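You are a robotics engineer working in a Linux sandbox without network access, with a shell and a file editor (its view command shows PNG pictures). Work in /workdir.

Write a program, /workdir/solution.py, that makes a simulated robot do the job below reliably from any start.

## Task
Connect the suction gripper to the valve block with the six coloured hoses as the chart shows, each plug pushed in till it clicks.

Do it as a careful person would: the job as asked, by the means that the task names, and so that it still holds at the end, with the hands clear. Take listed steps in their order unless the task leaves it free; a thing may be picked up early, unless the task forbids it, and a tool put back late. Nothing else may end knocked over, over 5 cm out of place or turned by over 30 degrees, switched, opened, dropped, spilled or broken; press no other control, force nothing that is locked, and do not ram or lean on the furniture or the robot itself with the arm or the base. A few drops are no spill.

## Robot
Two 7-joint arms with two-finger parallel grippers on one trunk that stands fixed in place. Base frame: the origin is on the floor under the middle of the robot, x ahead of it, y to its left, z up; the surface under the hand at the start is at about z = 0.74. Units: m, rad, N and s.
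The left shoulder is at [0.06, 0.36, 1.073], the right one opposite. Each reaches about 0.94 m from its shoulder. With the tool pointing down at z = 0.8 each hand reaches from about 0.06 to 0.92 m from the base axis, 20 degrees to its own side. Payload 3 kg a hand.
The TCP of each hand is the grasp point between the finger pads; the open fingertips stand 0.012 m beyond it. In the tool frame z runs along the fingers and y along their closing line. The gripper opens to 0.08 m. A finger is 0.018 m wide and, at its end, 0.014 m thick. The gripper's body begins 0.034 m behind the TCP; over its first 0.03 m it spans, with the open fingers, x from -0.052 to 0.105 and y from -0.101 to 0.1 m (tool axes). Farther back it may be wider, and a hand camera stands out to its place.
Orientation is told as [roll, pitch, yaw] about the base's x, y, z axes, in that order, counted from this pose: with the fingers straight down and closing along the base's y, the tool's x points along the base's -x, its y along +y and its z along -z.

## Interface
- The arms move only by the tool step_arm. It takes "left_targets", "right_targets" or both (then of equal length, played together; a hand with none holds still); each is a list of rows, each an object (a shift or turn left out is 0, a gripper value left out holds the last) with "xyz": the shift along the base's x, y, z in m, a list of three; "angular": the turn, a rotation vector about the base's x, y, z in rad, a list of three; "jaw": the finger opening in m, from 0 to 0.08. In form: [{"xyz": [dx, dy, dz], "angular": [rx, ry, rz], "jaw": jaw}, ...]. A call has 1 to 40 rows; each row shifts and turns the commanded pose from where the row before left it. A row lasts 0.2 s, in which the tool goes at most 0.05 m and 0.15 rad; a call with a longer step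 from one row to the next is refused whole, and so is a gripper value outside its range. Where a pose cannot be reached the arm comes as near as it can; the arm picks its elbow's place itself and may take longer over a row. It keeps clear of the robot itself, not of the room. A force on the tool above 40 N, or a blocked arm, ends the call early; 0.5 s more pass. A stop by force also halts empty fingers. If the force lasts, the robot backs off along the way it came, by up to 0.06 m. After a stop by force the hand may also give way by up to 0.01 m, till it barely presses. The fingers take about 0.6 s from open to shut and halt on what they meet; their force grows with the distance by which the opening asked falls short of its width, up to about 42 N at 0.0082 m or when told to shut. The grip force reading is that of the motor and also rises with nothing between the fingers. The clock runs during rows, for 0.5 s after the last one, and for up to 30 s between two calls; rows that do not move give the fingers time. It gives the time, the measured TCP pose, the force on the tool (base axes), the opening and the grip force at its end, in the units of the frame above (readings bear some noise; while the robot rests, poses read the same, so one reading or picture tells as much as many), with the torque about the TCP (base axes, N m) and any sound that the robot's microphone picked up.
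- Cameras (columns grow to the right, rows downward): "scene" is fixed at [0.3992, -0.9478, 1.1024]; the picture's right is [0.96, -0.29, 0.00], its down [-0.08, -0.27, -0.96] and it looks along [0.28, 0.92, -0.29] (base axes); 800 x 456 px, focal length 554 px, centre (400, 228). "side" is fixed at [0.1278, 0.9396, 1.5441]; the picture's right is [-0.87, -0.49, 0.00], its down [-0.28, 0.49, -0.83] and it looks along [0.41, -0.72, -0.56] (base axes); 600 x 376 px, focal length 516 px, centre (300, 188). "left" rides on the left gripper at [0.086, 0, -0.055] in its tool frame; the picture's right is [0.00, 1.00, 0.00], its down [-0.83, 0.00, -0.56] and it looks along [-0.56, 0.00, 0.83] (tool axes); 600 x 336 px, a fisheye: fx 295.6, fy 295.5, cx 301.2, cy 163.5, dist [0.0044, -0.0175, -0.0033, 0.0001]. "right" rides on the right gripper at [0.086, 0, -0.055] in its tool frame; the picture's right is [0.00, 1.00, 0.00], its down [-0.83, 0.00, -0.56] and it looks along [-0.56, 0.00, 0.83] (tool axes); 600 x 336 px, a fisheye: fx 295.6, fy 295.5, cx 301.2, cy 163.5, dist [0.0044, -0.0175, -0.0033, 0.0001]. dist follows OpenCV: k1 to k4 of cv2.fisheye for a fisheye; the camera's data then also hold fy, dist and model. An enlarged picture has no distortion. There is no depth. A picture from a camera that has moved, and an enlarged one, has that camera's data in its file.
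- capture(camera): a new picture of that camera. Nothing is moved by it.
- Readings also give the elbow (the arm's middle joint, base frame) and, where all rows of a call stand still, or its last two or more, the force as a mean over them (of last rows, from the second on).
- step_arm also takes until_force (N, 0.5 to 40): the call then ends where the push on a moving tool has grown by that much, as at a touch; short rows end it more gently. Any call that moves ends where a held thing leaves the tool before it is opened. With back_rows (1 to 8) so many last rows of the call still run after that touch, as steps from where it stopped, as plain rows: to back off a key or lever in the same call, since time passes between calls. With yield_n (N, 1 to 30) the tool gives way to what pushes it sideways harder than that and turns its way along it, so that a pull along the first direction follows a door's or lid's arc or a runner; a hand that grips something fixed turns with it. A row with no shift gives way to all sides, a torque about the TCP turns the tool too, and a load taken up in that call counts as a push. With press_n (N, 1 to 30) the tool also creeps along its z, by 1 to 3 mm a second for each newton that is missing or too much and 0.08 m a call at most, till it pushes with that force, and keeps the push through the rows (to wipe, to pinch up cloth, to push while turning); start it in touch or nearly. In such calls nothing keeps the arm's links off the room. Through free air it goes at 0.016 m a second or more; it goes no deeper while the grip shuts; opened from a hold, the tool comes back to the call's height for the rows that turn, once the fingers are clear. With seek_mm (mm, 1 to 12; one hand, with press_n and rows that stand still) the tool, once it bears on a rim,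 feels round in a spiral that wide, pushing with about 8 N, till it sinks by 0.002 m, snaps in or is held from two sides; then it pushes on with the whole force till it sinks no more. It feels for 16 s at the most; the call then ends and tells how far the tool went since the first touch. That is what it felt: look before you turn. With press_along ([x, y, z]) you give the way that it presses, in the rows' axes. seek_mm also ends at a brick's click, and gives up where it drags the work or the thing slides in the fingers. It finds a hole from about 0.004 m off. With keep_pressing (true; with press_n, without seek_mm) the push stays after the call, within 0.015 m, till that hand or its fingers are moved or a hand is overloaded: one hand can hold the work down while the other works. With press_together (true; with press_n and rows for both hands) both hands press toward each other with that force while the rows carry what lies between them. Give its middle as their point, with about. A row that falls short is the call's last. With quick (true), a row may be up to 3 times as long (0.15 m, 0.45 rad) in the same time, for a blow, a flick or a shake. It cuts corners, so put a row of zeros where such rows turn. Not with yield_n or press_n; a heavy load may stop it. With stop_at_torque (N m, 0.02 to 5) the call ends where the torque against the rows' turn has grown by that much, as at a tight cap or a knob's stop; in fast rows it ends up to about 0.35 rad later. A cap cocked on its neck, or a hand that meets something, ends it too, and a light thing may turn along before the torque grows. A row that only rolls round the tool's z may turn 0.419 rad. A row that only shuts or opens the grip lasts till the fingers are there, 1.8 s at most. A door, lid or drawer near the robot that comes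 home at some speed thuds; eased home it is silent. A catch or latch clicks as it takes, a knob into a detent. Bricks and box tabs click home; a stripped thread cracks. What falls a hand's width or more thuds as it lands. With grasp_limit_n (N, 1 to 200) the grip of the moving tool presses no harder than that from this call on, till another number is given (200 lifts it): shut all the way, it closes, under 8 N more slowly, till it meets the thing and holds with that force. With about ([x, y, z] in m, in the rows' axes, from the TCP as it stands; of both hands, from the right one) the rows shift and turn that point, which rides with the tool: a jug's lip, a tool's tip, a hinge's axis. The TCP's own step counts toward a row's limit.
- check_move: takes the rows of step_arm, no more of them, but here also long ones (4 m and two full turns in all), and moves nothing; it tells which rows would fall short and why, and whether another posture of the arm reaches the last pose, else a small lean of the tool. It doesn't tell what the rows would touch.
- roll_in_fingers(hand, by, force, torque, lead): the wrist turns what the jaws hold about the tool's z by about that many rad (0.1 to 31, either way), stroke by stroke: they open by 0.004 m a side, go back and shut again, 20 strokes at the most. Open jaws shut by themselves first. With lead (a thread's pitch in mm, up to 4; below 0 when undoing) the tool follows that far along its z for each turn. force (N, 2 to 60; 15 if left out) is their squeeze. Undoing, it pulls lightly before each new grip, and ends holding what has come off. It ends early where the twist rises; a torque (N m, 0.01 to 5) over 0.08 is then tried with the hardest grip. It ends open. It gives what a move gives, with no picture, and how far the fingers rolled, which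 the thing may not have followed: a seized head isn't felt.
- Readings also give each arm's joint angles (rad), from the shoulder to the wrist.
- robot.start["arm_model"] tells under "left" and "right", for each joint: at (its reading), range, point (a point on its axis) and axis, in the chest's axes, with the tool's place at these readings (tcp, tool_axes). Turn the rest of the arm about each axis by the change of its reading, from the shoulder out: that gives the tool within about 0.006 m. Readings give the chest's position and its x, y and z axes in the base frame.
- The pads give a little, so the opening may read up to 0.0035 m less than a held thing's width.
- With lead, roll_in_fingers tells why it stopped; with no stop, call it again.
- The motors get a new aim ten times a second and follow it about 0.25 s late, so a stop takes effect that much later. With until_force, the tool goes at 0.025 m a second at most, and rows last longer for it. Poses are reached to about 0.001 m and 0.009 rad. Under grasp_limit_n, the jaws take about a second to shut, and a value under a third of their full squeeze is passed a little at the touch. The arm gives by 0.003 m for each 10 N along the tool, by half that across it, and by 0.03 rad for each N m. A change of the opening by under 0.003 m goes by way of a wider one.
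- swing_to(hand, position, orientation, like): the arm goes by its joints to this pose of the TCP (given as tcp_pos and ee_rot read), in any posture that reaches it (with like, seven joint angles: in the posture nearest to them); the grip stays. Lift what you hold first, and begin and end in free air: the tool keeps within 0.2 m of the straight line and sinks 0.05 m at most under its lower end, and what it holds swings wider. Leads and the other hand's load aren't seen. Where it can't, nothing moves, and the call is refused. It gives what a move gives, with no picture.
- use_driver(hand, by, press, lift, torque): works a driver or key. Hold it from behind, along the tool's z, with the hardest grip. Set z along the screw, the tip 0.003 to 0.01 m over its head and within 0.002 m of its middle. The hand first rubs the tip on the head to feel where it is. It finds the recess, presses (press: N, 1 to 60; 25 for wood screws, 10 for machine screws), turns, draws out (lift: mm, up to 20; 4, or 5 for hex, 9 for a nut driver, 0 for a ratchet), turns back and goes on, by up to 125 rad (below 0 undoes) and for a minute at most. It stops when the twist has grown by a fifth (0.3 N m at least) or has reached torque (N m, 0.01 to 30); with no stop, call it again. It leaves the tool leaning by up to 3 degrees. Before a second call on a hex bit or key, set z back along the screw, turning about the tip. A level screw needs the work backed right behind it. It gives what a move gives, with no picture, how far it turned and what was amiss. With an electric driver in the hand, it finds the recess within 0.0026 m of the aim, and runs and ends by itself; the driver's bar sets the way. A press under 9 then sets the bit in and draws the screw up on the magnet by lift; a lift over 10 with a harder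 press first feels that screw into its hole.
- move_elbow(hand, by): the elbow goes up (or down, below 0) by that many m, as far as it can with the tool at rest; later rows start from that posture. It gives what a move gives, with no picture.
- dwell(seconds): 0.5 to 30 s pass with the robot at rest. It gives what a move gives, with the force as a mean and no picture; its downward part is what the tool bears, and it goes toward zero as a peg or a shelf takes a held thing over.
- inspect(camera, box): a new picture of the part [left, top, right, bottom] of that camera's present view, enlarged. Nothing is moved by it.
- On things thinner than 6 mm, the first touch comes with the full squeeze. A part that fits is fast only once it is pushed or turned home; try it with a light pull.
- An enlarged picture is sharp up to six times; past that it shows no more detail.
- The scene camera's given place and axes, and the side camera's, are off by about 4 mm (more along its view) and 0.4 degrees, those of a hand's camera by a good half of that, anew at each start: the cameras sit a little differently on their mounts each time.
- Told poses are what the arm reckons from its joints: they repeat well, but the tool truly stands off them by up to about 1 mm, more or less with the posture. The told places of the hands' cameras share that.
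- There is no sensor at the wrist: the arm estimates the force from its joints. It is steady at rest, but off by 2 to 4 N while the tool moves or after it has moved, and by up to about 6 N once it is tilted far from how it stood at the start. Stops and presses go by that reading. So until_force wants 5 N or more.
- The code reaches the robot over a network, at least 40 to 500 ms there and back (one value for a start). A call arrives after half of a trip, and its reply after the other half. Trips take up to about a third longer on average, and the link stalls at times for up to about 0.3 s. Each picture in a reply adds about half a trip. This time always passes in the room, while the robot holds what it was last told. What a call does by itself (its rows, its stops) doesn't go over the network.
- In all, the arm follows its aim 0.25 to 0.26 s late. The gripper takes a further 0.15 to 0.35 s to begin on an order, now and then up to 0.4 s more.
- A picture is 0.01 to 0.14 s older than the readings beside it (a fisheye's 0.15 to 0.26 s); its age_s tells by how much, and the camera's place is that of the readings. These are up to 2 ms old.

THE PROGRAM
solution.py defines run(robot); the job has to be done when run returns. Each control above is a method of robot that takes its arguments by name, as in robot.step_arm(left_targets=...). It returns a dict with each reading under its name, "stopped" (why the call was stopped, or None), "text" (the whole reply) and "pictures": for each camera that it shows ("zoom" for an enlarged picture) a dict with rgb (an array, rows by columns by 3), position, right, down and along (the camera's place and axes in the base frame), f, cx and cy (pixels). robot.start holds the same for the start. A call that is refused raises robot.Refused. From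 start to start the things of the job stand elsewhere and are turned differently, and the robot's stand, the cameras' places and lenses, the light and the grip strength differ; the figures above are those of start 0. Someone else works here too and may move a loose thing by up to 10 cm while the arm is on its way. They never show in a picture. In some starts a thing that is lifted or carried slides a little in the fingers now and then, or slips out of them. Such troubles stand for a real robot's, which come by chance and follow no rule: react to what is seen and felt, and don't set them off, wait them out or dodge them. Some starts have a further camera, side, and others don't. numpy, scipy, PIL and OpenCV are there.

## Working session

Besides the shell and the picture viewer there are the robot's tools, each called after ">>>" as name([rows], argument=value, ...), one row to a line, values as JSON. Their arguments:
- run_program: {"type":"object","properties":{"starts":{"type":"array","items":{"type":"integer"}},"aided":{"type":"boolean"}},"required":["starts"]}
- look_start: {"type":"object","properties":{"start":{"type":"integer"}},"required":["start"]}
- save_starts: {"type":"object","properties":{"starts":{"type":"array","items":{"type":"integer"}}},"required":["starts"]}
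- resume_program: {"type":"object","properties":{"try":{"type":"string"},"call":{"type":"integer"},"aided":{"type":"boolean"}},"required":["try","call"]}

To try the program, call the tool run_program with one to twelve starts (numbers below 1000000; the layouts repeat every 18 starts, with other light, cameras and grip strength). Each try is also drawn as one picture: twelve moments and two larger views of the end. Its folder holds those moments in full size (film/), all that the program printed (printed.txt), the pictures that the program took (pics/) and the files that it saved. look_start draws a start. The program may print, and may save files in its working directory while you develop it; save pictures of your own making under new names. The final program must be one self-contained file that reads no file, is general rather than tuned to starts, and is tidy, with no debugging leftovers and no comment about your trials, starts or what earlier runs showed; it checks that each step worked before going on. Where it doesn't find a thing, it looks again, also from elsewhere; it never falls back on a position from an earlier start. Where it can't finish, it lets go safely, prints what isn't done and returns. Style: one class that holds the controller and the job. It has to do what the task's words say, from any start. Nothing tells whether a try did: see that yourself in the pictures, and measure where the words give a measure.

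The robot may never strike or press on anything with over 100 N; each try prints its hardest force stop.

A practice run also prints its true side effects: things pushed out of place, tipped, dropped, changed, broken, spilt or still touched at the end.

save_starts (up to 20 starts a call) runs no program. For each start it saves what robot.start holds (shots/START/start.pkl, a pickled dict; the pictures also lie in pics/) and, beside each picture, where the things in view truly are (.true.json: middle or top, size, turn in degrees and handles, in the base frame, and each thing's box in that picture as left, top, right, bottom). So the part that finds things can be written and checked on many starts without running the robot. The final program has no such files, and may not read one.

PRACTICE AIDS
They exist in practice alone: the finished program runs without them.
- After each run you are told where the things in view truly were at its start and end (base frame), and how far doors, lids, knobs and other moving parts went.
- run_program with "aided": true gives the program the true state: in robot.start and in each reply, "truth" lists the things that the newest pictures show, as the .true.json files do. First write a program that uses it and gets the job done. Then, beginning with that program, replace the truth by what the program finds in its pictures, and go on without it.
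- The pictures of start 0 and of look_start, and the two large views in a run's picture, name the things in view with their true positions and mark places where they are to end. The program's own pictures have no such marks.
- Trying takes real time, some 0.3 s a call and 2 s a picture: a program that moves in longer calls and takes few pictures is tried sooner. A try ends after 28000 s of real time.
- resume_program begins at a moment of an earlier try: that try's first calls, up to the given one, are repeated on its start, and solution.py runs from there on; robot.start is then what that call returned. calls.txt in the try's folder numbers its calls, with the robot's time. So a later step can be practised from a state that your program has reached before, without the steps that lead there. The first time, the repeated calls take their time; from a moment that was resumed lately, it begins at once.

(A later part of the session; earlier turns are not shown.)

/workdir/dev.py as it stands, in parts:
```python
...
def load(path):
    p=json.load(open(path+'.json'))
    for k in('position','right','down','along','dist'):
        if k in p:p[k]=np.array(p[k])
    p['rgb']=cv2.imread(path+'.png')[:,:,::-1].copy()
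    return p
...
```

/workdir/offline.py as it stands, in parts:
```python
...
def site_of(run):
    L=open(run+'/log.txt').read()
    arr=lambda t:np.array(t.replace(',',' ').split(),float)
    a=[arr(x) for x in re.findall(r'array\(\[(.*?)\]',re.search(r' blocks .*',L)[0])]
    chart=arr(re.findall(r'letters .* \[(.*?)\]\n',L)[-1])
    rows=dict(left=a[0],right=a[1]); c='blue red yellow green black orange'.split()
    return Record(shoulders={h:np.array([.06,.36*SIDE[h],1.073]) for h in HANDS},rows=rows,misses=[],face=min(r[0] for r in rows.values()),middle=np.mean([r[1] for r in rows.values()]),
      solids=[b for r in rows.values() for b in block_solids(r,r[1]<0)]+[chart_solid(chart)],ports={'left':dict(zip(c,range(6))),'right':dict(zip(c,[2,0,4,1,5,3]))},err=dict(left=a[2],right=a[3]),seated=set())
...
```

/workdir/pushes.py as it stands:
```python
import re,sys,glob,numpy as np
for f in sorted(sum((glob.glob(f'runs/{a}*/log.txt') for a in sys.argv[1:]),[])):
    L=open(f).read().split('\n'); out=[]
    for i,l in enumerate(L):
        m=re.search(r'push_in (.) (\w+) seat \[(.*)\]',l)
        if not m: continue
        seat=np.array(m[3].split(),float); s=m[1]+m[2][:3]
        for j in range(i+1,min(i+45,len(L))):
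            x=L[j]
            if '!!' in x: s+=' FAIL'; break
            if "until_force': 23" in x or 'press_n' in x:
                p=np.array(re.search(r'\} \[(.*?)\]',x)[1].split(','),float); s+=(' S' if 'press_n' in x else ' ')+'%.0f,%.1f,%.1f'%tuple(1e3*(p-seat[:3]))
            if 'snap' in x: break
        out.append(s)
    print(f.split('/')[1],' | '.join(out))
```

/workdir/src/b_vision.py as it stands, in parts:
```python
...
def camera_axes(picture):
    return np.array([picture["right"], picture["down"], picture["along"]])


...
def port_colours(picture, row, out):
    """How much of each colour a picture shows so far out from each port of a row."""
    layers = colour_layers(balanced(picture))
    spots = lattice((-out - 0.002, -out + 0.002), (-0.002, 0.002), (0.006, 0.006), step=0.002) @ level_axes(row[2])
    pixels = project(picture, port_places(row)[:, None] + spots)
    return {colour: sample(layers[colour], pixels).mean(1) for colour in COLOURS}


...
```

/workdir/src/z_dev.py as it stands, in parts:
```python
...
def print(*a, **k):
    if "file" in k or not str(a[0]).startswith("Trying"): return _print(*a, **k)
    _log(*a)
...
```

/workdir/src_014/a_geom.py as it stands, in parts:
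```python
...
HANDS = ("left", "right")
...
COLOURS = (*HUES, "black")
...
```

>>> run_program(starts=[504,505,506,507,511,513,520,521])

```text
start 504: the program ran to its end; ended at 1351 s after 586 calls; force stops 0; side effects: none; picture: runs/016_start504/film.png
truly, at the start (base frame, m): blue hose middle [0.671, -0.115, 0.743]; blue hose plug middle [0.652, 0.196, 0.747], turned -176.0 degrees; blue hose plug middle [0.692, -0.426, 0.747], turned -170.0 degrees; red hose middle [0.569, 0.025, 0.743]; red hose plug middle [0.572, 0.337, 0.747], turned 179.0 degrees; red hose plug middle [0.566, -0.286, 0.747], turned 179.0 degrees; yellow hose middle [0.693, -0.051, 0.743]; yellow hose plug middle [0.685, 0.26, 0.747], turned -179.0 degrees; yellow hose plug middle [0.72, -0.361, 0.747], turned -170.0 degrees; green hose middle [0.615, -0.156, 0.744]; green hose plug middle [0.602, 0.156, 0.747], turned -177.0 degrees; green hose plug middle [0.623, -0.467, 0.747], turned -178.0 degrees; black hose middle [0.735, -0.095, 0.743]; black hose plug middle [0.74, 0.217, 0.747], turned 179.0 degrees; black hose plug middle [0.73, -0.406, 0.747], turned 179.0 degrees; orange hose middle [0.631, 0.024, 0.743]
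truly, at the end (base frame, m): blue hose middle [0.67, 0.008, 0.753]; blue hose plug middle [0.764, 0.249, 0.776], turned 91.0 degrees; blue hose plug middle [0.763, -0.236, 0.776], turned -91.0 degrees; red hose middle [0.627, 0.019, 0.757]; red hose plug middle [0.764, 0.211, 0.776], turned 91.0 degrees; red hose plug middle [0.763, -0.16, 0.776], turned -92.0 degrees; yellow hose middle [0.667, -0.069, 0.755]; yellow hose plug middle [0.764, 0.173, 0.776], turned 91.0 degrees; yellow hose plug middle [0.763, -0.312, 0.776], turned -91.0 degrees; green hose middle [0.659, -0.034, 0.751]; green hose plug middle [0.762, 0.135, 0.776], turned 91.0 degrees; green hose plug middle [0.764, -0.285, 0.747], turned -159.0 degrees; black hose middle [0.65, -0.126, 0.755]; black hose plug middle [0.764, 0.097, 0.776], turned 91.0 degrees; black hose plug middle [0.764, -0.35, 0.776], turned -90.0 degrees; orange hose middle [0.623, -0.123, 0.757]
Not connected: green.
clock 1351.0 wall 2182

start 505: the program ran to its end; ended at 897 s after 362 calls; force stops 0; side effects: none; picture: runs/016_start505/film.png
truly, at the start (base frame, m): blue hose middle [0.691, -0.191, 0.744]; blue hose plug middle [0.759, 0.11, 0.747], turned 163.0 degrees; blue hose plug middle [0.677, -0.5, 0.747], turned -179.0 degrees; red hose middle [0.551, -0.177, 0.743]; red hose plug middle [0.539, 0.134, 0.747], turned -178.0 degrees; red hose plug middle [0.563, -0.489, 0.747], turned -178.0 degrees; yellow hose middle [0.738, -0.074, 0.743]; yellow hose plug middle [0.695, 0.23, 0.747], turned -179.0 degrees; yellow hose plug middle [0.744, -0.376, 0.747], turned 165.0 degrees; green hose middle [0.606, -0.209, 0.743]; green hose plug middle [0.591, 0.102, 0.747], turned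 -177.0 degrees; green hose plug middle [0.621, -0.52, 0.747], turned -177.0 degrees; black hose middle [0.715, -0.224, 0.744]; black hose plug middle [0.763, 0.078, 0.747], turned 158.0 degrees; black hose plug middle [0.71, -0.534, 0.747], turned 178.0 degrees; orange hose middle [0.645, -0.034, 0.743]
truly, at the end (base frame, m): blue hose middle [0.669, -0.093, 0.757]; blue hose plug middle [0.764, 0.15, 0.776], turned 90.0 degrees; blue hose plug middle [0.763, -0.336, 0.776], turned -91.0 degrees; red hose middle [0.628, -0.074, 0.756]; red hose plug middle [0.764, 0.112, 0.776], turned 90.0 degrees; red hose plug middle [0.764, -0.26, 0.776], turned -91.0 degrees; yellow hose middle [0.667, -0.168, 0.757]; yellow hose plug middle [0.764, 0.074, 0.776], turned 90.0 degrees; yellow hose plug middle [0.764, -0.412, 0.776], turned -91.0 degrees; green hose middle [0.622, -0.132, 0.757]; green hose plug middle [0.764, 0.036, 0.776], turned 90.0 degrees; green hose plug middle [0.764, -0.298, 0.776], turned -90.0 degrees; black hose middle [0.657, -0.229, 0.755]; black hose plug middle [0.764, -0.002, 0.776], turned 91.0 degrees; black hose plug middle [0.764, -0.45, 0.776], turned -91.0 degrees; orange hose middle [0.622, -0.207, 0.753]
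All six hoses are connected.
clock 896.8 wall 1851

start 506: the program ran to its end; ended at 1226 s after 536 calls; force stops 3, the hardest at 46 N; side effects: none; picture: runs/016_start506/film.png
truly, at the start (base frame, m): blue hose middle [0.667, -0.11, 0.745]; blue hose plug middle [0.657, 0.202, 0.747], turned -176.0 degrees; blue hose plug middle [0.669, -0.421, 0.747], turned 180.0 degrees; red hose middle [0.567, 0.019, 0.743]; red hose plug middle [0.574, 0.331, 0.747], turned 175.0 degrees; red hose plug middle [0.563, -0.292, 0.747], turned 179.0 degrees; yellow hose middle [0.723, 0.08, 0.743]; yellow hose plug middle [0.741, 0.391, 0.747], turned 176.0 degrees; yellow hose plug middle [0.691, -0.229, 0.747], turned 176.0 degrees; green hose middle [0.601, -0.056, 0.746]; green hose plug middle [0.675, 0.243, 0.749], turned 158.0 degrees; green hose plug middle [0.582, -0.365, 0.747], turned -180.0 degrees; black hose middle [0.752, -0.117, 0.744]; black hose plug middle [0.682, 0.183, 0.747], turned -156.0 degrees; black hose plug middle [0.763, -0.426, 0.747], turned -177.0 degrees; orange hose middle [0.702, 0.081, 0.746]
truly, at the end (base frame, m): blue hose middle [0.668, 0.009, 0.756]; blue hose plug middle [0.764, 0.25, 0.776], turned 92.0 degrees; blue hose plug middle [0.764, -0.236, 0.776], turned -92.0 degrees; red hose middle [0.628, 0.028, 0.757]; red hose plug middle [0.764, 0.212, 0.776], turned 90.0 degrees; red hose plug middle [0.764, -0.16, 0.776], turned -90.0 degrees; yellow hose middle [0.669, -0.071, 0.755]; yellow hose plug middle [0.764, 0.174, 0.776], turned 91.0 degrees; yellow hose plug middle [0.764, -0.312, 0.776], turned -91.0 degrees; green hose middle [0.623, -0.045, 0.756]; green hose plug middle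 [0.764, 0.136, 0.776], turned 91.0 degrees; green hose plug middle [0.764, -0.198, 0.776], turned -90.0 degrees; black hose middle [0.648, -0.125, 0.752]; black hose plug middle [0.758, 0.098, 0.774], turned 91.0 degrees; black hose plug middle [0.764, -0.349, 0.776], turned -92.0 degrees; orange hose middle [0.625, -0.075, 0.755]
Not connected: orange.
clock 1225.9 wall 2276

start 507: the program ran to its end; ended at 771 s after 371 calls; force stops 0; side effects: none; picture: runs/016_start507/film.png
truly, at the start (base frame, m): blue hose middle [0.697, -0.139, 0.744]; blue hose plug middle [0.721, 0.162, 0.747], turned 157.0 degrees; blue hose plug middle [0.718, -0.448, 0.747], turned 178.0 degrees; red hose middle [0.542, 0.088, 0.743]; red hose plug middle [0.55, 0.399, 0.747], turned 179.0 degrees; red hose plug middle [0.525, -0.223, 0.747], turned 173.0 degrees; yellow hose middle [0.722, 0.074, 0.745]; yellow hose plug middle [0.738, 0.384, 0.747], turned -178.0 degrees; yellow hose plug middle [0.641, -0.22, 0.747], turned 150.0 degrees; green hose middle [0.566, 0.001, 0.743]; green hose plug middle [0.592, 0.311, 0.747], turned 175.0 degrees; green hose plug middle [0.538, -0.309, 0.747], turned 172.0 degrees; black hose middle [0.666, -0.07, 0.743]; black hose plug middle [0.662, 0.241, 0.747], turned 179.0 degrees; black hose plug middle [0.676, -0.382, 0.747], turned -179.0 degrees; orange hose middle [0.662, -0.01, 0.748]
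truly, at the end (base frame, m): blue hose middle [0.667, 0.0, 0.756]; blue hose plug middle [0.764, 0.249, 0.776], turned 91.0 degrees; blue hose plug middle [0.764, -0.236, 0.776], turned -91.0 degrees; red hose middle [0.628, 0.022, 0.756]; red hose plug middle [0.764, 0.211, 0.776], turned 91.0 degrees; red hose plug middle [0.764, -0.16, 0.776], turned -90.0 degrees; yellow hose middle [0.67, -0.068, 0.756]; yellow hose plug middle [0.763, 0.173, 0.776], turned 92.0 degrees; yellow hose plug middle [0.763, -0.312, 0.776], turned -91.0 degrees; green hose middle [0.621, -0.032, 0.756]; green hose plug middle [0.764, 0.135, 0.776], turned 91.0 degrees; green hose plug middle [0.764, -0.198, 0.776], turned -90.0 degrees; black hose middle [0.669, -0.122, 0.756]; black hose plug middle [0.764, 0.098, 0.775], turned 90.0 degrees; black hose plug middle [0.748, -0.402, 0.747], turned -140.0 degrees; orange hose middle [0.646, -0.107, 0.757]
Not connected: black.
clock 771.3 wall 1556

start 511: the program ran to its end; ended at 729 s after 298 calls; force stops 0; side effects: none; picture: runs/016_start511/film.png
truly, at the start (base frame, m): blue hose middle [0.699, -0.066, 0.744]; blue hose plug middle [0.705, 0.245, 0.747], turned -177.0 degrees; blue hose plug middle [0.682, -0.375, 0.747], turned -175.0 degrees; red hose middle [0.598, 0.072, 0.743]; red hose plug middle [0.587, 0.384, 0.747], turned -178.0 degrees; red hose plug middle [0.609, -0.239, 0.747], turned -179.0 degrees; yellow hose middle [0.777, 0.066, 0.743]; yellow hose plug middle [0.755, 0.377, 0.747], turned -176.0 degrees; yellow hose plug middle [0.798, -0.244, 0.747], turned -176.0 degrees; green hose middle [0.686, -0.081, 0.743]; green hose plug middle [0.648, 0.227, 0.747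], turned -174.0 degrees; green hose plug middle [0.721, -0.39, 0.747], turned -174.0 degrees; black hose middle [0.802, -0.05, 0.743]; black hose plug middle [0.786, 0.261, 0.747], turned -177.0 degrees; black hose plug middle [0.818, -0.361, 0.747], turned -177.0 degrees; orange hose middle [0.669, 0.076, 0.744]
truly, at the end (base frame, m): blue hose middle [0.716, 0.058, 0.757]; blue hose plug middle [0.814, 0.299, 0.776], turned 91.0 degrees; blue hose plug middle [0.814, -0.186, 0.776], turned -91.0 degrees; red hose middle [0.678, 0.075, 0.757]; red hose plug middle [0.814, 0.261, 0.776], turned 91.0 degrees; red hose plug middle [0.814, -0.11, 0.776], turned -90.0 degrees; yellow hose middle [0.718, -0.018, 0.756]; yellow hose plug middle [0.814, 0.223, 0.775], turned 91.0 degrees; yellow hose plug middle [0.814, -0.262, 0.776], turned -91.0 degrees; green hose middle [0.675, -0.002, 0.755]; green hose plug middle [0.814, 0.185, 0.776], turned 91.0 degrees; green hose plug middle [0.814, -0.148, 0.776], turned -90.0 degrees; black hose middle [0.702, -0.077, 0.752]; black hose plug middle [0.814, 0.147, 0.775], turned 91.0 degrees; black hose plug middle [0.814, -0.3, 0.776], turned -91.0 degrees; orange hose middle [0.673, -0.049, 0.757]
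All six hoses are connected.
clock 728.3 wall 1379

start 513: the program ran to its end; ended at 838 s after 400 calls; force stops 0; side effects: none; picture: runs/016_start513/film.png
truly, at the start (base frame, m): blue hose middle [0.646, -0.125, 0.743]; blue hose plug middle [0.646, 0.187, 0.747], turned -180.0 degrees; blue hose plug middle [0.646, -0.436, 0.747], turned -180.0 degrees; red hose middle [0.544, -0.065, 0.743]; red hose plug middle [0.547, 0.246, 0.747], turned 179.0 degrees; red hose plug middle [0.54, -0.377, 0.747], turned 179.0 degrees; yellow hose middle [0.683, 0.095, 0.743]; yellow hose plug middle [0.673, 0.406, 0.747], turned -178.0 degrees; yellow hose plug middle [0.692, -0.216, 0.747], turned -178.0 degrees; green hose middle [0.586, -0.123, 0.743]; green hose plug middle [0.585, 0.189, 0.747], turned -180.0 degrees; green hose plug middle [0.587, -0.434, 0.747], turned -180.0 degrees; black hose middle [0.864, -0.112, 0.743]; black hose plug middle [0.881, 0.199, 0.747], turned 177.0 degrees; black hose plug middle [0.847, -0.423, 0.747], turned 177.0 degrees; orange hose middle [0.632, -0.03, 0.743]
truly, at the end (base frame, m): blue hose middle [0.663, 0.002, 0.758]; blue hose plug middle [0.762, 0.249, 0.776], turned 92.0 degrees; blue hose plug middle [0.764, -0.236, 0.776], turned -91.0 degrees; red hose middle [0.628, 0.024, 0.757]; red hose plug middle [0.764, 0.212, 0.776], turned 90.0 degrees; red hose plug middle [0.763, -0.16, 0.776], turned -91.0 degrees; yellow hose middle [0.668, -0.068, 0.753]; yellow hose plug middle [0.764, 0.173, 0.776], turned 91.0 degrees; yellow hose plug middle [0.763, -0.312, 0.776], turned -91.0 degrees; green hose middle [0.622, -0.03, 0.756]; green hose plug middle [0.764, 0.136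, 0.776], turned 90.0 degrees; green hose plug middle [0.764, -0.198, 0.776], turned -90.0 degrees; black hose middle [0.65, -0.127, 0.757]; black hose plug middle [0.764, 0.097, 0.776], turned -85.0 degrees; black hose plug middle [0.764, -0.35, 0.776], turned -91.0 degrees; orange hose middle [0.643, -0.075, 0.757]
All six hoses are connected.
clock 837.5 wall 1629

start 520: the program ran to its end; ended at 705 s after 319 calls; force stops 0; side effects: none; picture: runs/016_start520/film.png
truly, at the start (base frame, m): blue hose middle [0.752, 0.029, 0.743]; blue hose plug middle [0.736, 0.34, 0.747], turned -177.0 degrees; blue hose plug middle [0.768, -0.282, 0.747], turned -177.0 degrees; red hose middle [0.555, 0.089, 0.743]; red hose plug middle [0.561, 0.4, 0.747], turned 179.0 degrees; red hose plug middle [0.549, -0.223, 0.747], turned 179.0 degrees; yellow hose middle [0.7, 0.026, 0.743]; yellow hose plug middle [0.697, 0.338, 0.747], turned -179.0 degrees; yellow hose plug middle [0.703, -0.285, 0.747], turned -179.0 degrees; green hose middle [0.566, -0.056, 0.743]; green hose plug middle [0.575, 0.255, 0.747], turned 178.0 degrees; green hose plug middle [0.557, -0.368, 0.747], turned 178.0 degrees; black hose middle [0.733, -0.063, 0.743]; black hose plug middle [0.709, 0.247, 0.747], turned -176.0 degrees; black hose plug middle [0.757, -0.374, 0.747], turned -176.0 degrees; orange hose middle [0.632, -0.069, 0.743]
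truly, at the end (base frame, m): blue hose middle [0.671, 0.007, 0.753]; blue hose plug middle [0.764, 0.25, 0.776], turned 90.0 degrees; blue hose plug middle [0.764, -0.236, 0.776], turned -91.0 degrees; red hose middle [0.628, 0.025, 0.756]; red hose plug middle [0.764, 0.211, 0.776], turned 91.0 degrees; red hose plug middle [0.764, -0.16, 0.776], turned -90.0 degrees; yellow hose middle [0.67, -0.068, 0.756]; yellow hose plug middle [0.764, 0.173, 0.776], turned 91.0 degrees; yellow hose plug middle [0.764, -0.312, 0.776], turned -91.0 degrees; green hose middle [0.622, -0.032, 0.755]; green hose plug middle [0.764, 0.135, 0.776], turned 91.0 degrees; green hose plug middle [0.764, -0.198, 0.776], turned -90.0 degrees; black hose middle [0.652, -0.131, 0.755]; black hose plug middle [0.764, 0.097, 0.776], turned -89.0 degrees; black hose plug middle [0.764, -0.35, 0.776], turned 90.0 degrees; orange hose middle [0.622, -0.118, 0.754]
All six hoses are connected.
clock 705.2 wall 1435

start 521: the program ran to its end; ended at 1466 s after 656 calls; force stops 1, the hardest at 45 N; side effects: none; picture: runs/016_start521/film.png
truly, at the start (base frame, m): blue hose middle [0.726, -0.157, 0.746]; blue hose plug middle [0.539, 0.044, 0.747], turned -104.0 degrees; blue hose plug middle [0.771, -0.45, 0.747], turned -178.0 degrees; red hose middle [0.61, 0.049, 0.744]; red hose plug middle [0.67, 0.353, 0.747], turned 176.0 degrees; red hose plug middle [0.559, -0.256, 0.747], turned 179.0 degrees; yellow hose middle [0.718, 0.087, 0.745]; yellow hose plug middle [0.76, 0.396, 0.747], turned -5.0 degrees; yellow hose plug middle [0.669, -0.22, 0.747], turned -8.0 degrees; green hose middle [0.59, -0.062, 0.743]; green hose plug middle [0.575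, 0.246, 0.747], turned 175.0 degrees; green hose plug middle [0.578, -0.364, 0.747], turned 158.0 degrees; black hose middle [0.726, -0.014, 0.743]; black hose plug middle [0.72, 0.295, 0.747], turned 176.0 degrees; black hose plug middle [0.74, -0.323, 0.747], turned 175.0 degrees; orange hose middle [0.627, -0.009, 0.745]
truly, at the end (base frame, m): blue hose middle [0.691, -0.003, 0.755]; blue hose plug middle [0.763, 0.249, 0.776], turned 92.0 degrees; blue hose plug middle [0.763, -0.236, 0.776], turned -92.0 degrees; red hose middle [0.631, 0.014, 0.754]; red hose plug middle [0.764, 0.212, 0.776], turned 90.0 degrees; red hose plug middle [0.764, -0.16, 0.776], turned -89.0 degrees; yellow hose middle [0.684, -0.074, 0.768]; yellow hose plug middle [0.764, 0.174, 0.776], turned -90.0 degrees; yellow hose plug middle [0.764, -0.312, 0.776], turned 93.0 degrees; green hose middle [0.621, -0.026, 0.754]; green hose plug middle [0.764, 0.136, 0.776], turned 90.0 degrees; green hose plug middle [0.764, -0.198, 0.776], turned -90.0 degrees; black hose middle [0.685, -0.117, 0.752]; black hose plug middle [0.689, 0.155, 0.747], turned -170.0 degrees; black hose plug middle [0.763, -0.35, 0.776], turned -91.0 degrees; orange hose middle [0.631, -0.071, 0.758]
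Not connected: black.
clock 1466.2 wall 2921
```

```bash
cd /workdir; for s in 504 506 507 513 521; do echo "== $s"; W=125 ./hl 016 $s 0 2000 | grep -A4 "INJECT" | grep -v "^--\|Trying again: the .* slipped\|!! push_in"| cut -c1-125; grep -c "heard:.*pop" runs/016_start$s/log.txt; done; grep -h -B1 "above 40\|above the\|blocked" runs/016_start506/log.txt runs/016_start521/log.txt | cut -c1-170 | head -12
```

```text
== 504
115 INJECT SLIP right black
[heard: thud] | IN r | IN push_in | IN push_in
125 take r: black hose [.647 -.249 .752 -.857 0.] d=.162 jaw=.015 c=3.05 > rh d=.156 c=3.00 m008
140 laying r: ([.634, -.134, .773, -1.571, 0. ,])
438 INJECT SLIP right green
[heard: thud] | IN r | IN push_in | IN push_in
448 take r: green plug [.733 -.205 .759 2.699 -.8] c=3.88 > rh d=.048 c=2.13 1.53 m025
467 MISSED r None
0
== 506
165 INJECT SLIP left yellow
[heard: thud] | IN l | IN push_in | IN push_in
174 drawing [.704 -.665 .835 -1.454 .1] 1.27
182 drawing None inf
452 INJECT SLIP right blue
[heard: thud] | IN r | IN push_in | IN push_in
464 take r: blue hose [.686 -.168 .754 -.976 .2] d=.102 jaw=.015 c=2.61 > rh d=.090 c=2.51 m029
478 laying r: ([.676, -.03 , .774, -1.014, .2 ,])
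652 INJECT SLIP left orange | IN l | IN push_in | IN push_in
661 take l: orange hose [.694 .075 .752 .033 0.] d=.042 jaw=.014 c=2.17
666 close l None None m041
673 take l: orange hose [.612 .064 .752 .444 0.] d=.126 jaw=.017 c=2.73
0
== 507
79 INJECT SLIP left yellow
[heard: thud] | IN l | IN push_in | IN push_in
89 take l: yellow hose [.627 -.005 .752 1.441 0.] d=.228 jaw=.014 c=3.65 > lh d=.228 c=3.65 m007
103 laying None
526 INJECT SLIP right black
[heard: thud] | IN r | IN push_in | IN push_in
556 Trying again: the plugs of the black hose could not be got at.
556 put_down
0
== 513
227 INJECT SLIP left black
[heard: thud] | IN l | IN push_in | IN push_in
232 Trying again: the plugs of the black hose could not be got at.
232 put_down
508 INJECT SLIP right blue
[heard: thud] | IN r | IN push_in | IN push_in
517 take r: blue hose [.608 .039 .752 1.316 0.] d=.330 jaw=.014 c=4.57 > rh d=.336 c=4.78 m036
532 laying None
708 INJECT SLIP right red
[heard: thud] | IN r | IN push_in | IN push_in
717 take r: red hose [.702 -.153 .752 -.429 0.] d=.072 jaw=.014 c=2.24 > rh d=.072 c=2.24 m048
731 laying r: ([.694, -.017, .773, -1.571, 0. ,])
0
== 521
196 INJECT SLIP right yellow | IN r | IN push_in | IN push_in
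204 drawing [.705 .559 .835 1.571 .26] 3.8
213 drawing None inf
213 take r: yellow plug [.677 -.034 .756 1.326 0.] c=3.48 > rp d=-.014 c=2.03 1.39 m015
385 INJECT SLIP left black | IN l | IN push_in | IN push_in
398 take l: black SHALLOW [.649 .012 .757 1.071 .1] c=1.80 > lS c=1.80 .88 m026
419 MISSED l .0076
423 take l: black plug [.649 -.015 .756 1.458 0.] d=-.014 c=3.53 > lp c=3.48 .97 m028
1306 INJECT SLIP right yellow
[heard: thud] | IN r | IN push_in | IN push_in
1315 SWING right [1.798, 1.105, -1.92, 2.372, 1.004, 1.459, -.627] [.082, -.271, .047, 2.464, .014, .944, .124] None
1320 drawing [.706 .564 .835 1.454 .26] 1.67
3
```

```bash
cd /workdir && for s in 506 521; do echo == $s; grep -n -B1 "stopped in row\|heard: pop" runs/016_start$s/log.txt | grep -v "as much as\|it sank" | grep -B1 "stopped in row\|heard: pop" | sed 's/ J \[.*//' | cut -c1-230 | head -14; done; python pushes.py 016 | grep "506\|521" | cut -c1-700
```

```text
== 506
618- 923.5     #409 l n=2  [0.7576, 0.0803, 0.7939] [-0.014, 0.503, -3.131] err [ 0.6 -1.2 14.6] F [1.2, 0.8, 6.6] w 0.0296
619:            ['stopped in row 2 (left hand): the force on the tool passed its limit at 42 N (the readings are from after the stop); the commanded pose is now the measured one']
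620: 923.5   !! close_on a move ended early (stopped in row 2 (left hand): the force on the tool passed its limit at 42 N (the readings are from after the stop); the commanded pose is now the measured one)
621: 923.5   !! take a move ended early (stopped in row 2 (left hand): the force on the tool passed its limit at 42 N (the readings are from after the stop); the commanded pose is now the measured one)
622: 923.5 Trying again: a move ended early (stopped in row 2 (left hand): the force on the tool passed its limit at 42 N (the readings are from after the stop); the commanded pose is now the measured one).
--
631- 944.7     #416 l n=2  [0.7508, 0.0825, 0.792] [-0.018, 0.808, -3.124] err [-0.8 -0.2 12.7] F [-1.2, 2.6, 10.8] w 0.0306
632:            ['stopped in row 2 (left hand): the force on the tool passed its limit at 46 N (the readings are from after the stop); the commanded pose is now the measured one']
633: 944.7   !! close_on a move ended early (stopped in row 2 (left hand): the force on the tool passed its limit at 46 N (the readings are from after the stop); the commanded pose is now the measured one)
634: 944.7   !! take a move ended early (stopped in row 2 (left hand): the force on the tool passed its limit at 46 N (the readings are from after the stop); the commanded pose is now the measured one)
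635: 944.7 Trying again: a move ended early (stopped in row 2 (left hand): the force on the tool passed its limit at 46 N (the readings are from after the stop); the commanded pose is now the measured one).
--
710-1075.4     #474 l n=2  [0.7576, 0.0813, 0.7927] [-0.004, 0.499, -3.108] err [ 0.3 -3.  13.4] F [-2.4, 0.8, 6.1] w 0.0291
711:            ['stopped in row 2 (left hand): the force on the tool passed its limit at 43 N (the readings are from after the stop); the commanded pose is now the measured one']
== 521
313- 464.3     #208 l n=5  [0.7156, -0.0218, 0.889] [-0.002, -0.005, -1.569] err [ 0.6 -1.7 -1. ] F [-2.0, 0.6, 1.1] w 0.0184
314:            ['heard: pop']
315- 470.9     #209 l n=20  [0.6631, 0.0147, 0.9203] [0.017, -0.035, -1.19] err [ 162.1 -184.2 -114.7] F [-0.5, 4.1, 0.5] w 0.0607
316:            ['heard: pop', 'stopped in row 6 (left hand): the force on the tool passed its limit at 45 N (the readings are from after the stop); the commanded pose is now the measured one']
317: 470.9 Trying again: a move ended early (stopped in row 6 (left hand): the force on the tool passed its limit at 45 N (the readings are from after the stop); the commanded pose is now the measured one).
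--
372- 548.6     #242 l n=29  [0.7135, 0.3983, 0.8355] [-0.004, -0.264, 1.053] err [   8.5 -160.6    0.5] F [-0.6, 3.8, 1.8] w 0.0
373:            ['heard: thud', 'stopped in row 21 (left hand): the held thing left the tool; the commanded pose is now the measured one']
--
392- 575.0     #254 l n=24  [0.6463, 0.3939, 0.8351] [0.002, 0.002, 1.63] err [ 11.3 -49.   59.4] F [-1.8, 2.9, -1.0] w 0.0
393:            ['stopped in row 13 (left hand): the held thing left the tool; the commanded pose is now the measured one']
--
413- 604.2     #267 l n=26  [0.6339, 0.4207, 0.7761] [-0.002, -0.002, -1.571] err [-1.1  0.8 -1. ] F [-0.4, 1.9, -0.5] w 0.0122
414:            ['heard: pop']
016_start506 lbla -0,0.6,0.4 | rbla 4,1.2,-0.3 | lyel FAIL | lyel -11,-0.2,-4.9 S-5,0.7,-13.3 -3,-0.3,-8.5 S-2,-1.1,-2.2 FAIL | ryel 4,1.2,0.4 | lyel 4,0.8,-0.4 | lblu 3,0.9,0.1 | rblu FAIL | rblu -8,-0.1,-1.4 S-0,1.4,3.2 | lgre 2,0.5,-0.1 | rgre 3,1.2,0.3 | rora 8,1.2,0.4 | lora FAIL | lred 3,0.9,0.6 | rred 2,1.4,0.4
016_start521 lblu 2,1.1,0.3 | rblu 3,0.6,0.2 | ryel FAIL | lyel 2,1.3,0.2 | ryel 1,0.7,0.2 | rbla 1,0.6,0.4 | lbla FAIL | rora 3,0.5,-0.4 S9,2.4,7.7 | lora 3,1.5,-0.4 | rora 4,1.0,0.3 | lred 2,1.2,0.5 | rred 3,0.3,0.4 | lgre 2,1.1,0.5 | rgre 3,0.5,0.6 | ryel FAIL | ryel -11,0.0,-1.4 S-4,0.7,2.3 | lyel 3,1.4,0.9
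```

```bash
cd /workdir && cat > v/prof.py <<'E'
exec(open('/workdir/offline.py').read())
import json
outs=np.arange(0.002,0.0201,0.001)
allv=[]
for r in sorted(glob.glob('runs/014_start*'))+sorted(glob.glob('runs/012_start*'))+['runs/016_start505','runs/016_start511','runs/016_start513','runs/016_start520']:
    if 'check_ports' not in open(r+'/log.txt').read(): continue
    site=site_of(r); line=''
    for h in HANDS:
        f=sorted(glob.glob(r+f'/pics/*_{h}.json'))[-1]; p=dev.load(f[:-5]); p['position']=p['position']+site.err[h]@camera_axes(p)
        prof=[port_colours(p,site.rows[h],o) for o in outs]
        for c,k in site.ports[h].items():
            v=np.array([q[c][k] for q in prof]); allv.append((c,v))
            i=np.where(v<0.5)[0]; line+=' %2d'%(1000*outs[min(i.max()+1,len(outs)-1)] if len(i) else 0)
        line+=' |'
    print(r[5:].ljust(13),line)
for c in COLOURS: print(c.ljust(6),np.round(np.min([v for n,v in allv if n==c],0)[4:15],2), np.round(np.max([v for n,v in allv if n==c],0)[:5],2))
E
python v/prof.py; grep -l "heard" runs/016_start506/pics/*.json | head -3
```

```text
014_start108    7  7  7  7  7  4 |  6  7  6  7  7  0 |
014_start109    6  7  6  7  7  5 |  6  7  7  7  6  4 |
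014_start110    7  7  6  7  7  5 |  7  7  6  7  7  4 |
014_start112    7  7  6  7  8  5 |  6  6  5  6  7  5 |
014_start113    7  7  7  7  7  6 |  6  7  6  7  7  6 |
014_start114    7  7  6  6  7  5 |  6  8  7  7  7  0 |
014_start116    6  7  6  7  7  5 |  6  7  6  7  7  0 |
014_start119    7  7  6  7  6  6 |  7  7  7  7  8  0 |
014_start120    7  8  7  7  7  3 |  6  7  6  7  7  0 |
014_start121    6  7  6  6  6  0 |  6  7  6  6  6  0 |
014_start122    6  7  7  8  8  0 |  7  7  7  6  8  0 |
014_start123    7  7  7  7  7  5 |  6  7  6  7  8  0 |
012_start1      6  6  6  6  7  3 |  7  7  6  7  7  0 |
012_start10     7  7  7  8  7  5 |  6  7  7  7  7  0 |
012_start16     6  7  6  7  7  4 |  6  7  6  6  7  0 |
012_start17     6  7  6  6  7  5 |  6  7  7  7  7  5 |
012_start3      6  7  6  7  7  6 |  8  8  7  7  8  6 |
012_start7      7  7  7  7  7  4 |  6  8  6  6  6  0 |
012_start9      7  7  7  8  7  7 |  5  7  5  6  8  0 |
016_start505    7  7  6  7  7  6 |  7  8  7  7  7  7 |
016_start511    7  8  7  8  8  5 |  6  7  6  6  6  0 |
016_start513    8  7  6  7  7  5 |  6  6  6  6  6  0 |
016_start520    6  7  6  7  7  4 |  7  7  7  7  7  0 |
red    [0.22 0.35 0.56 0.67 0.89 0.99 1.   1.   1.   1.   1.  ] [0.   0.05 0.2  0.36 0.53]
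orange [0.46 0.58 0.72 0.76 0.8  0.84 0.87 0.88 0.93 0.94 0.96] [0.94 0.94 0.94 0.97 1.  ]
yellow [0.33 0.51 0.67 0.79 1.   1.   1.   1.   0.99 1.   1.  ] [0.02 0.29 0.33 0.63 0.66]
green  [0.28 0.39 0.62 0.67 0.95 1.   1.   1.   1.   1.   1.  ] [0.   0.08 0.26 0.42 0.59]
blue   [0.32 0.43 0.65 0.7  0.99 1.   1.   1.   1.   1.   1.  ] [0.01 0.18 0.35 0.51 0.68]
black  [0.24 0.37 0.57 0.67 0.91 1.   1.   1.   1.   1.   1.  ] [0.09 0.18 0.31 0.47 0.62]
```

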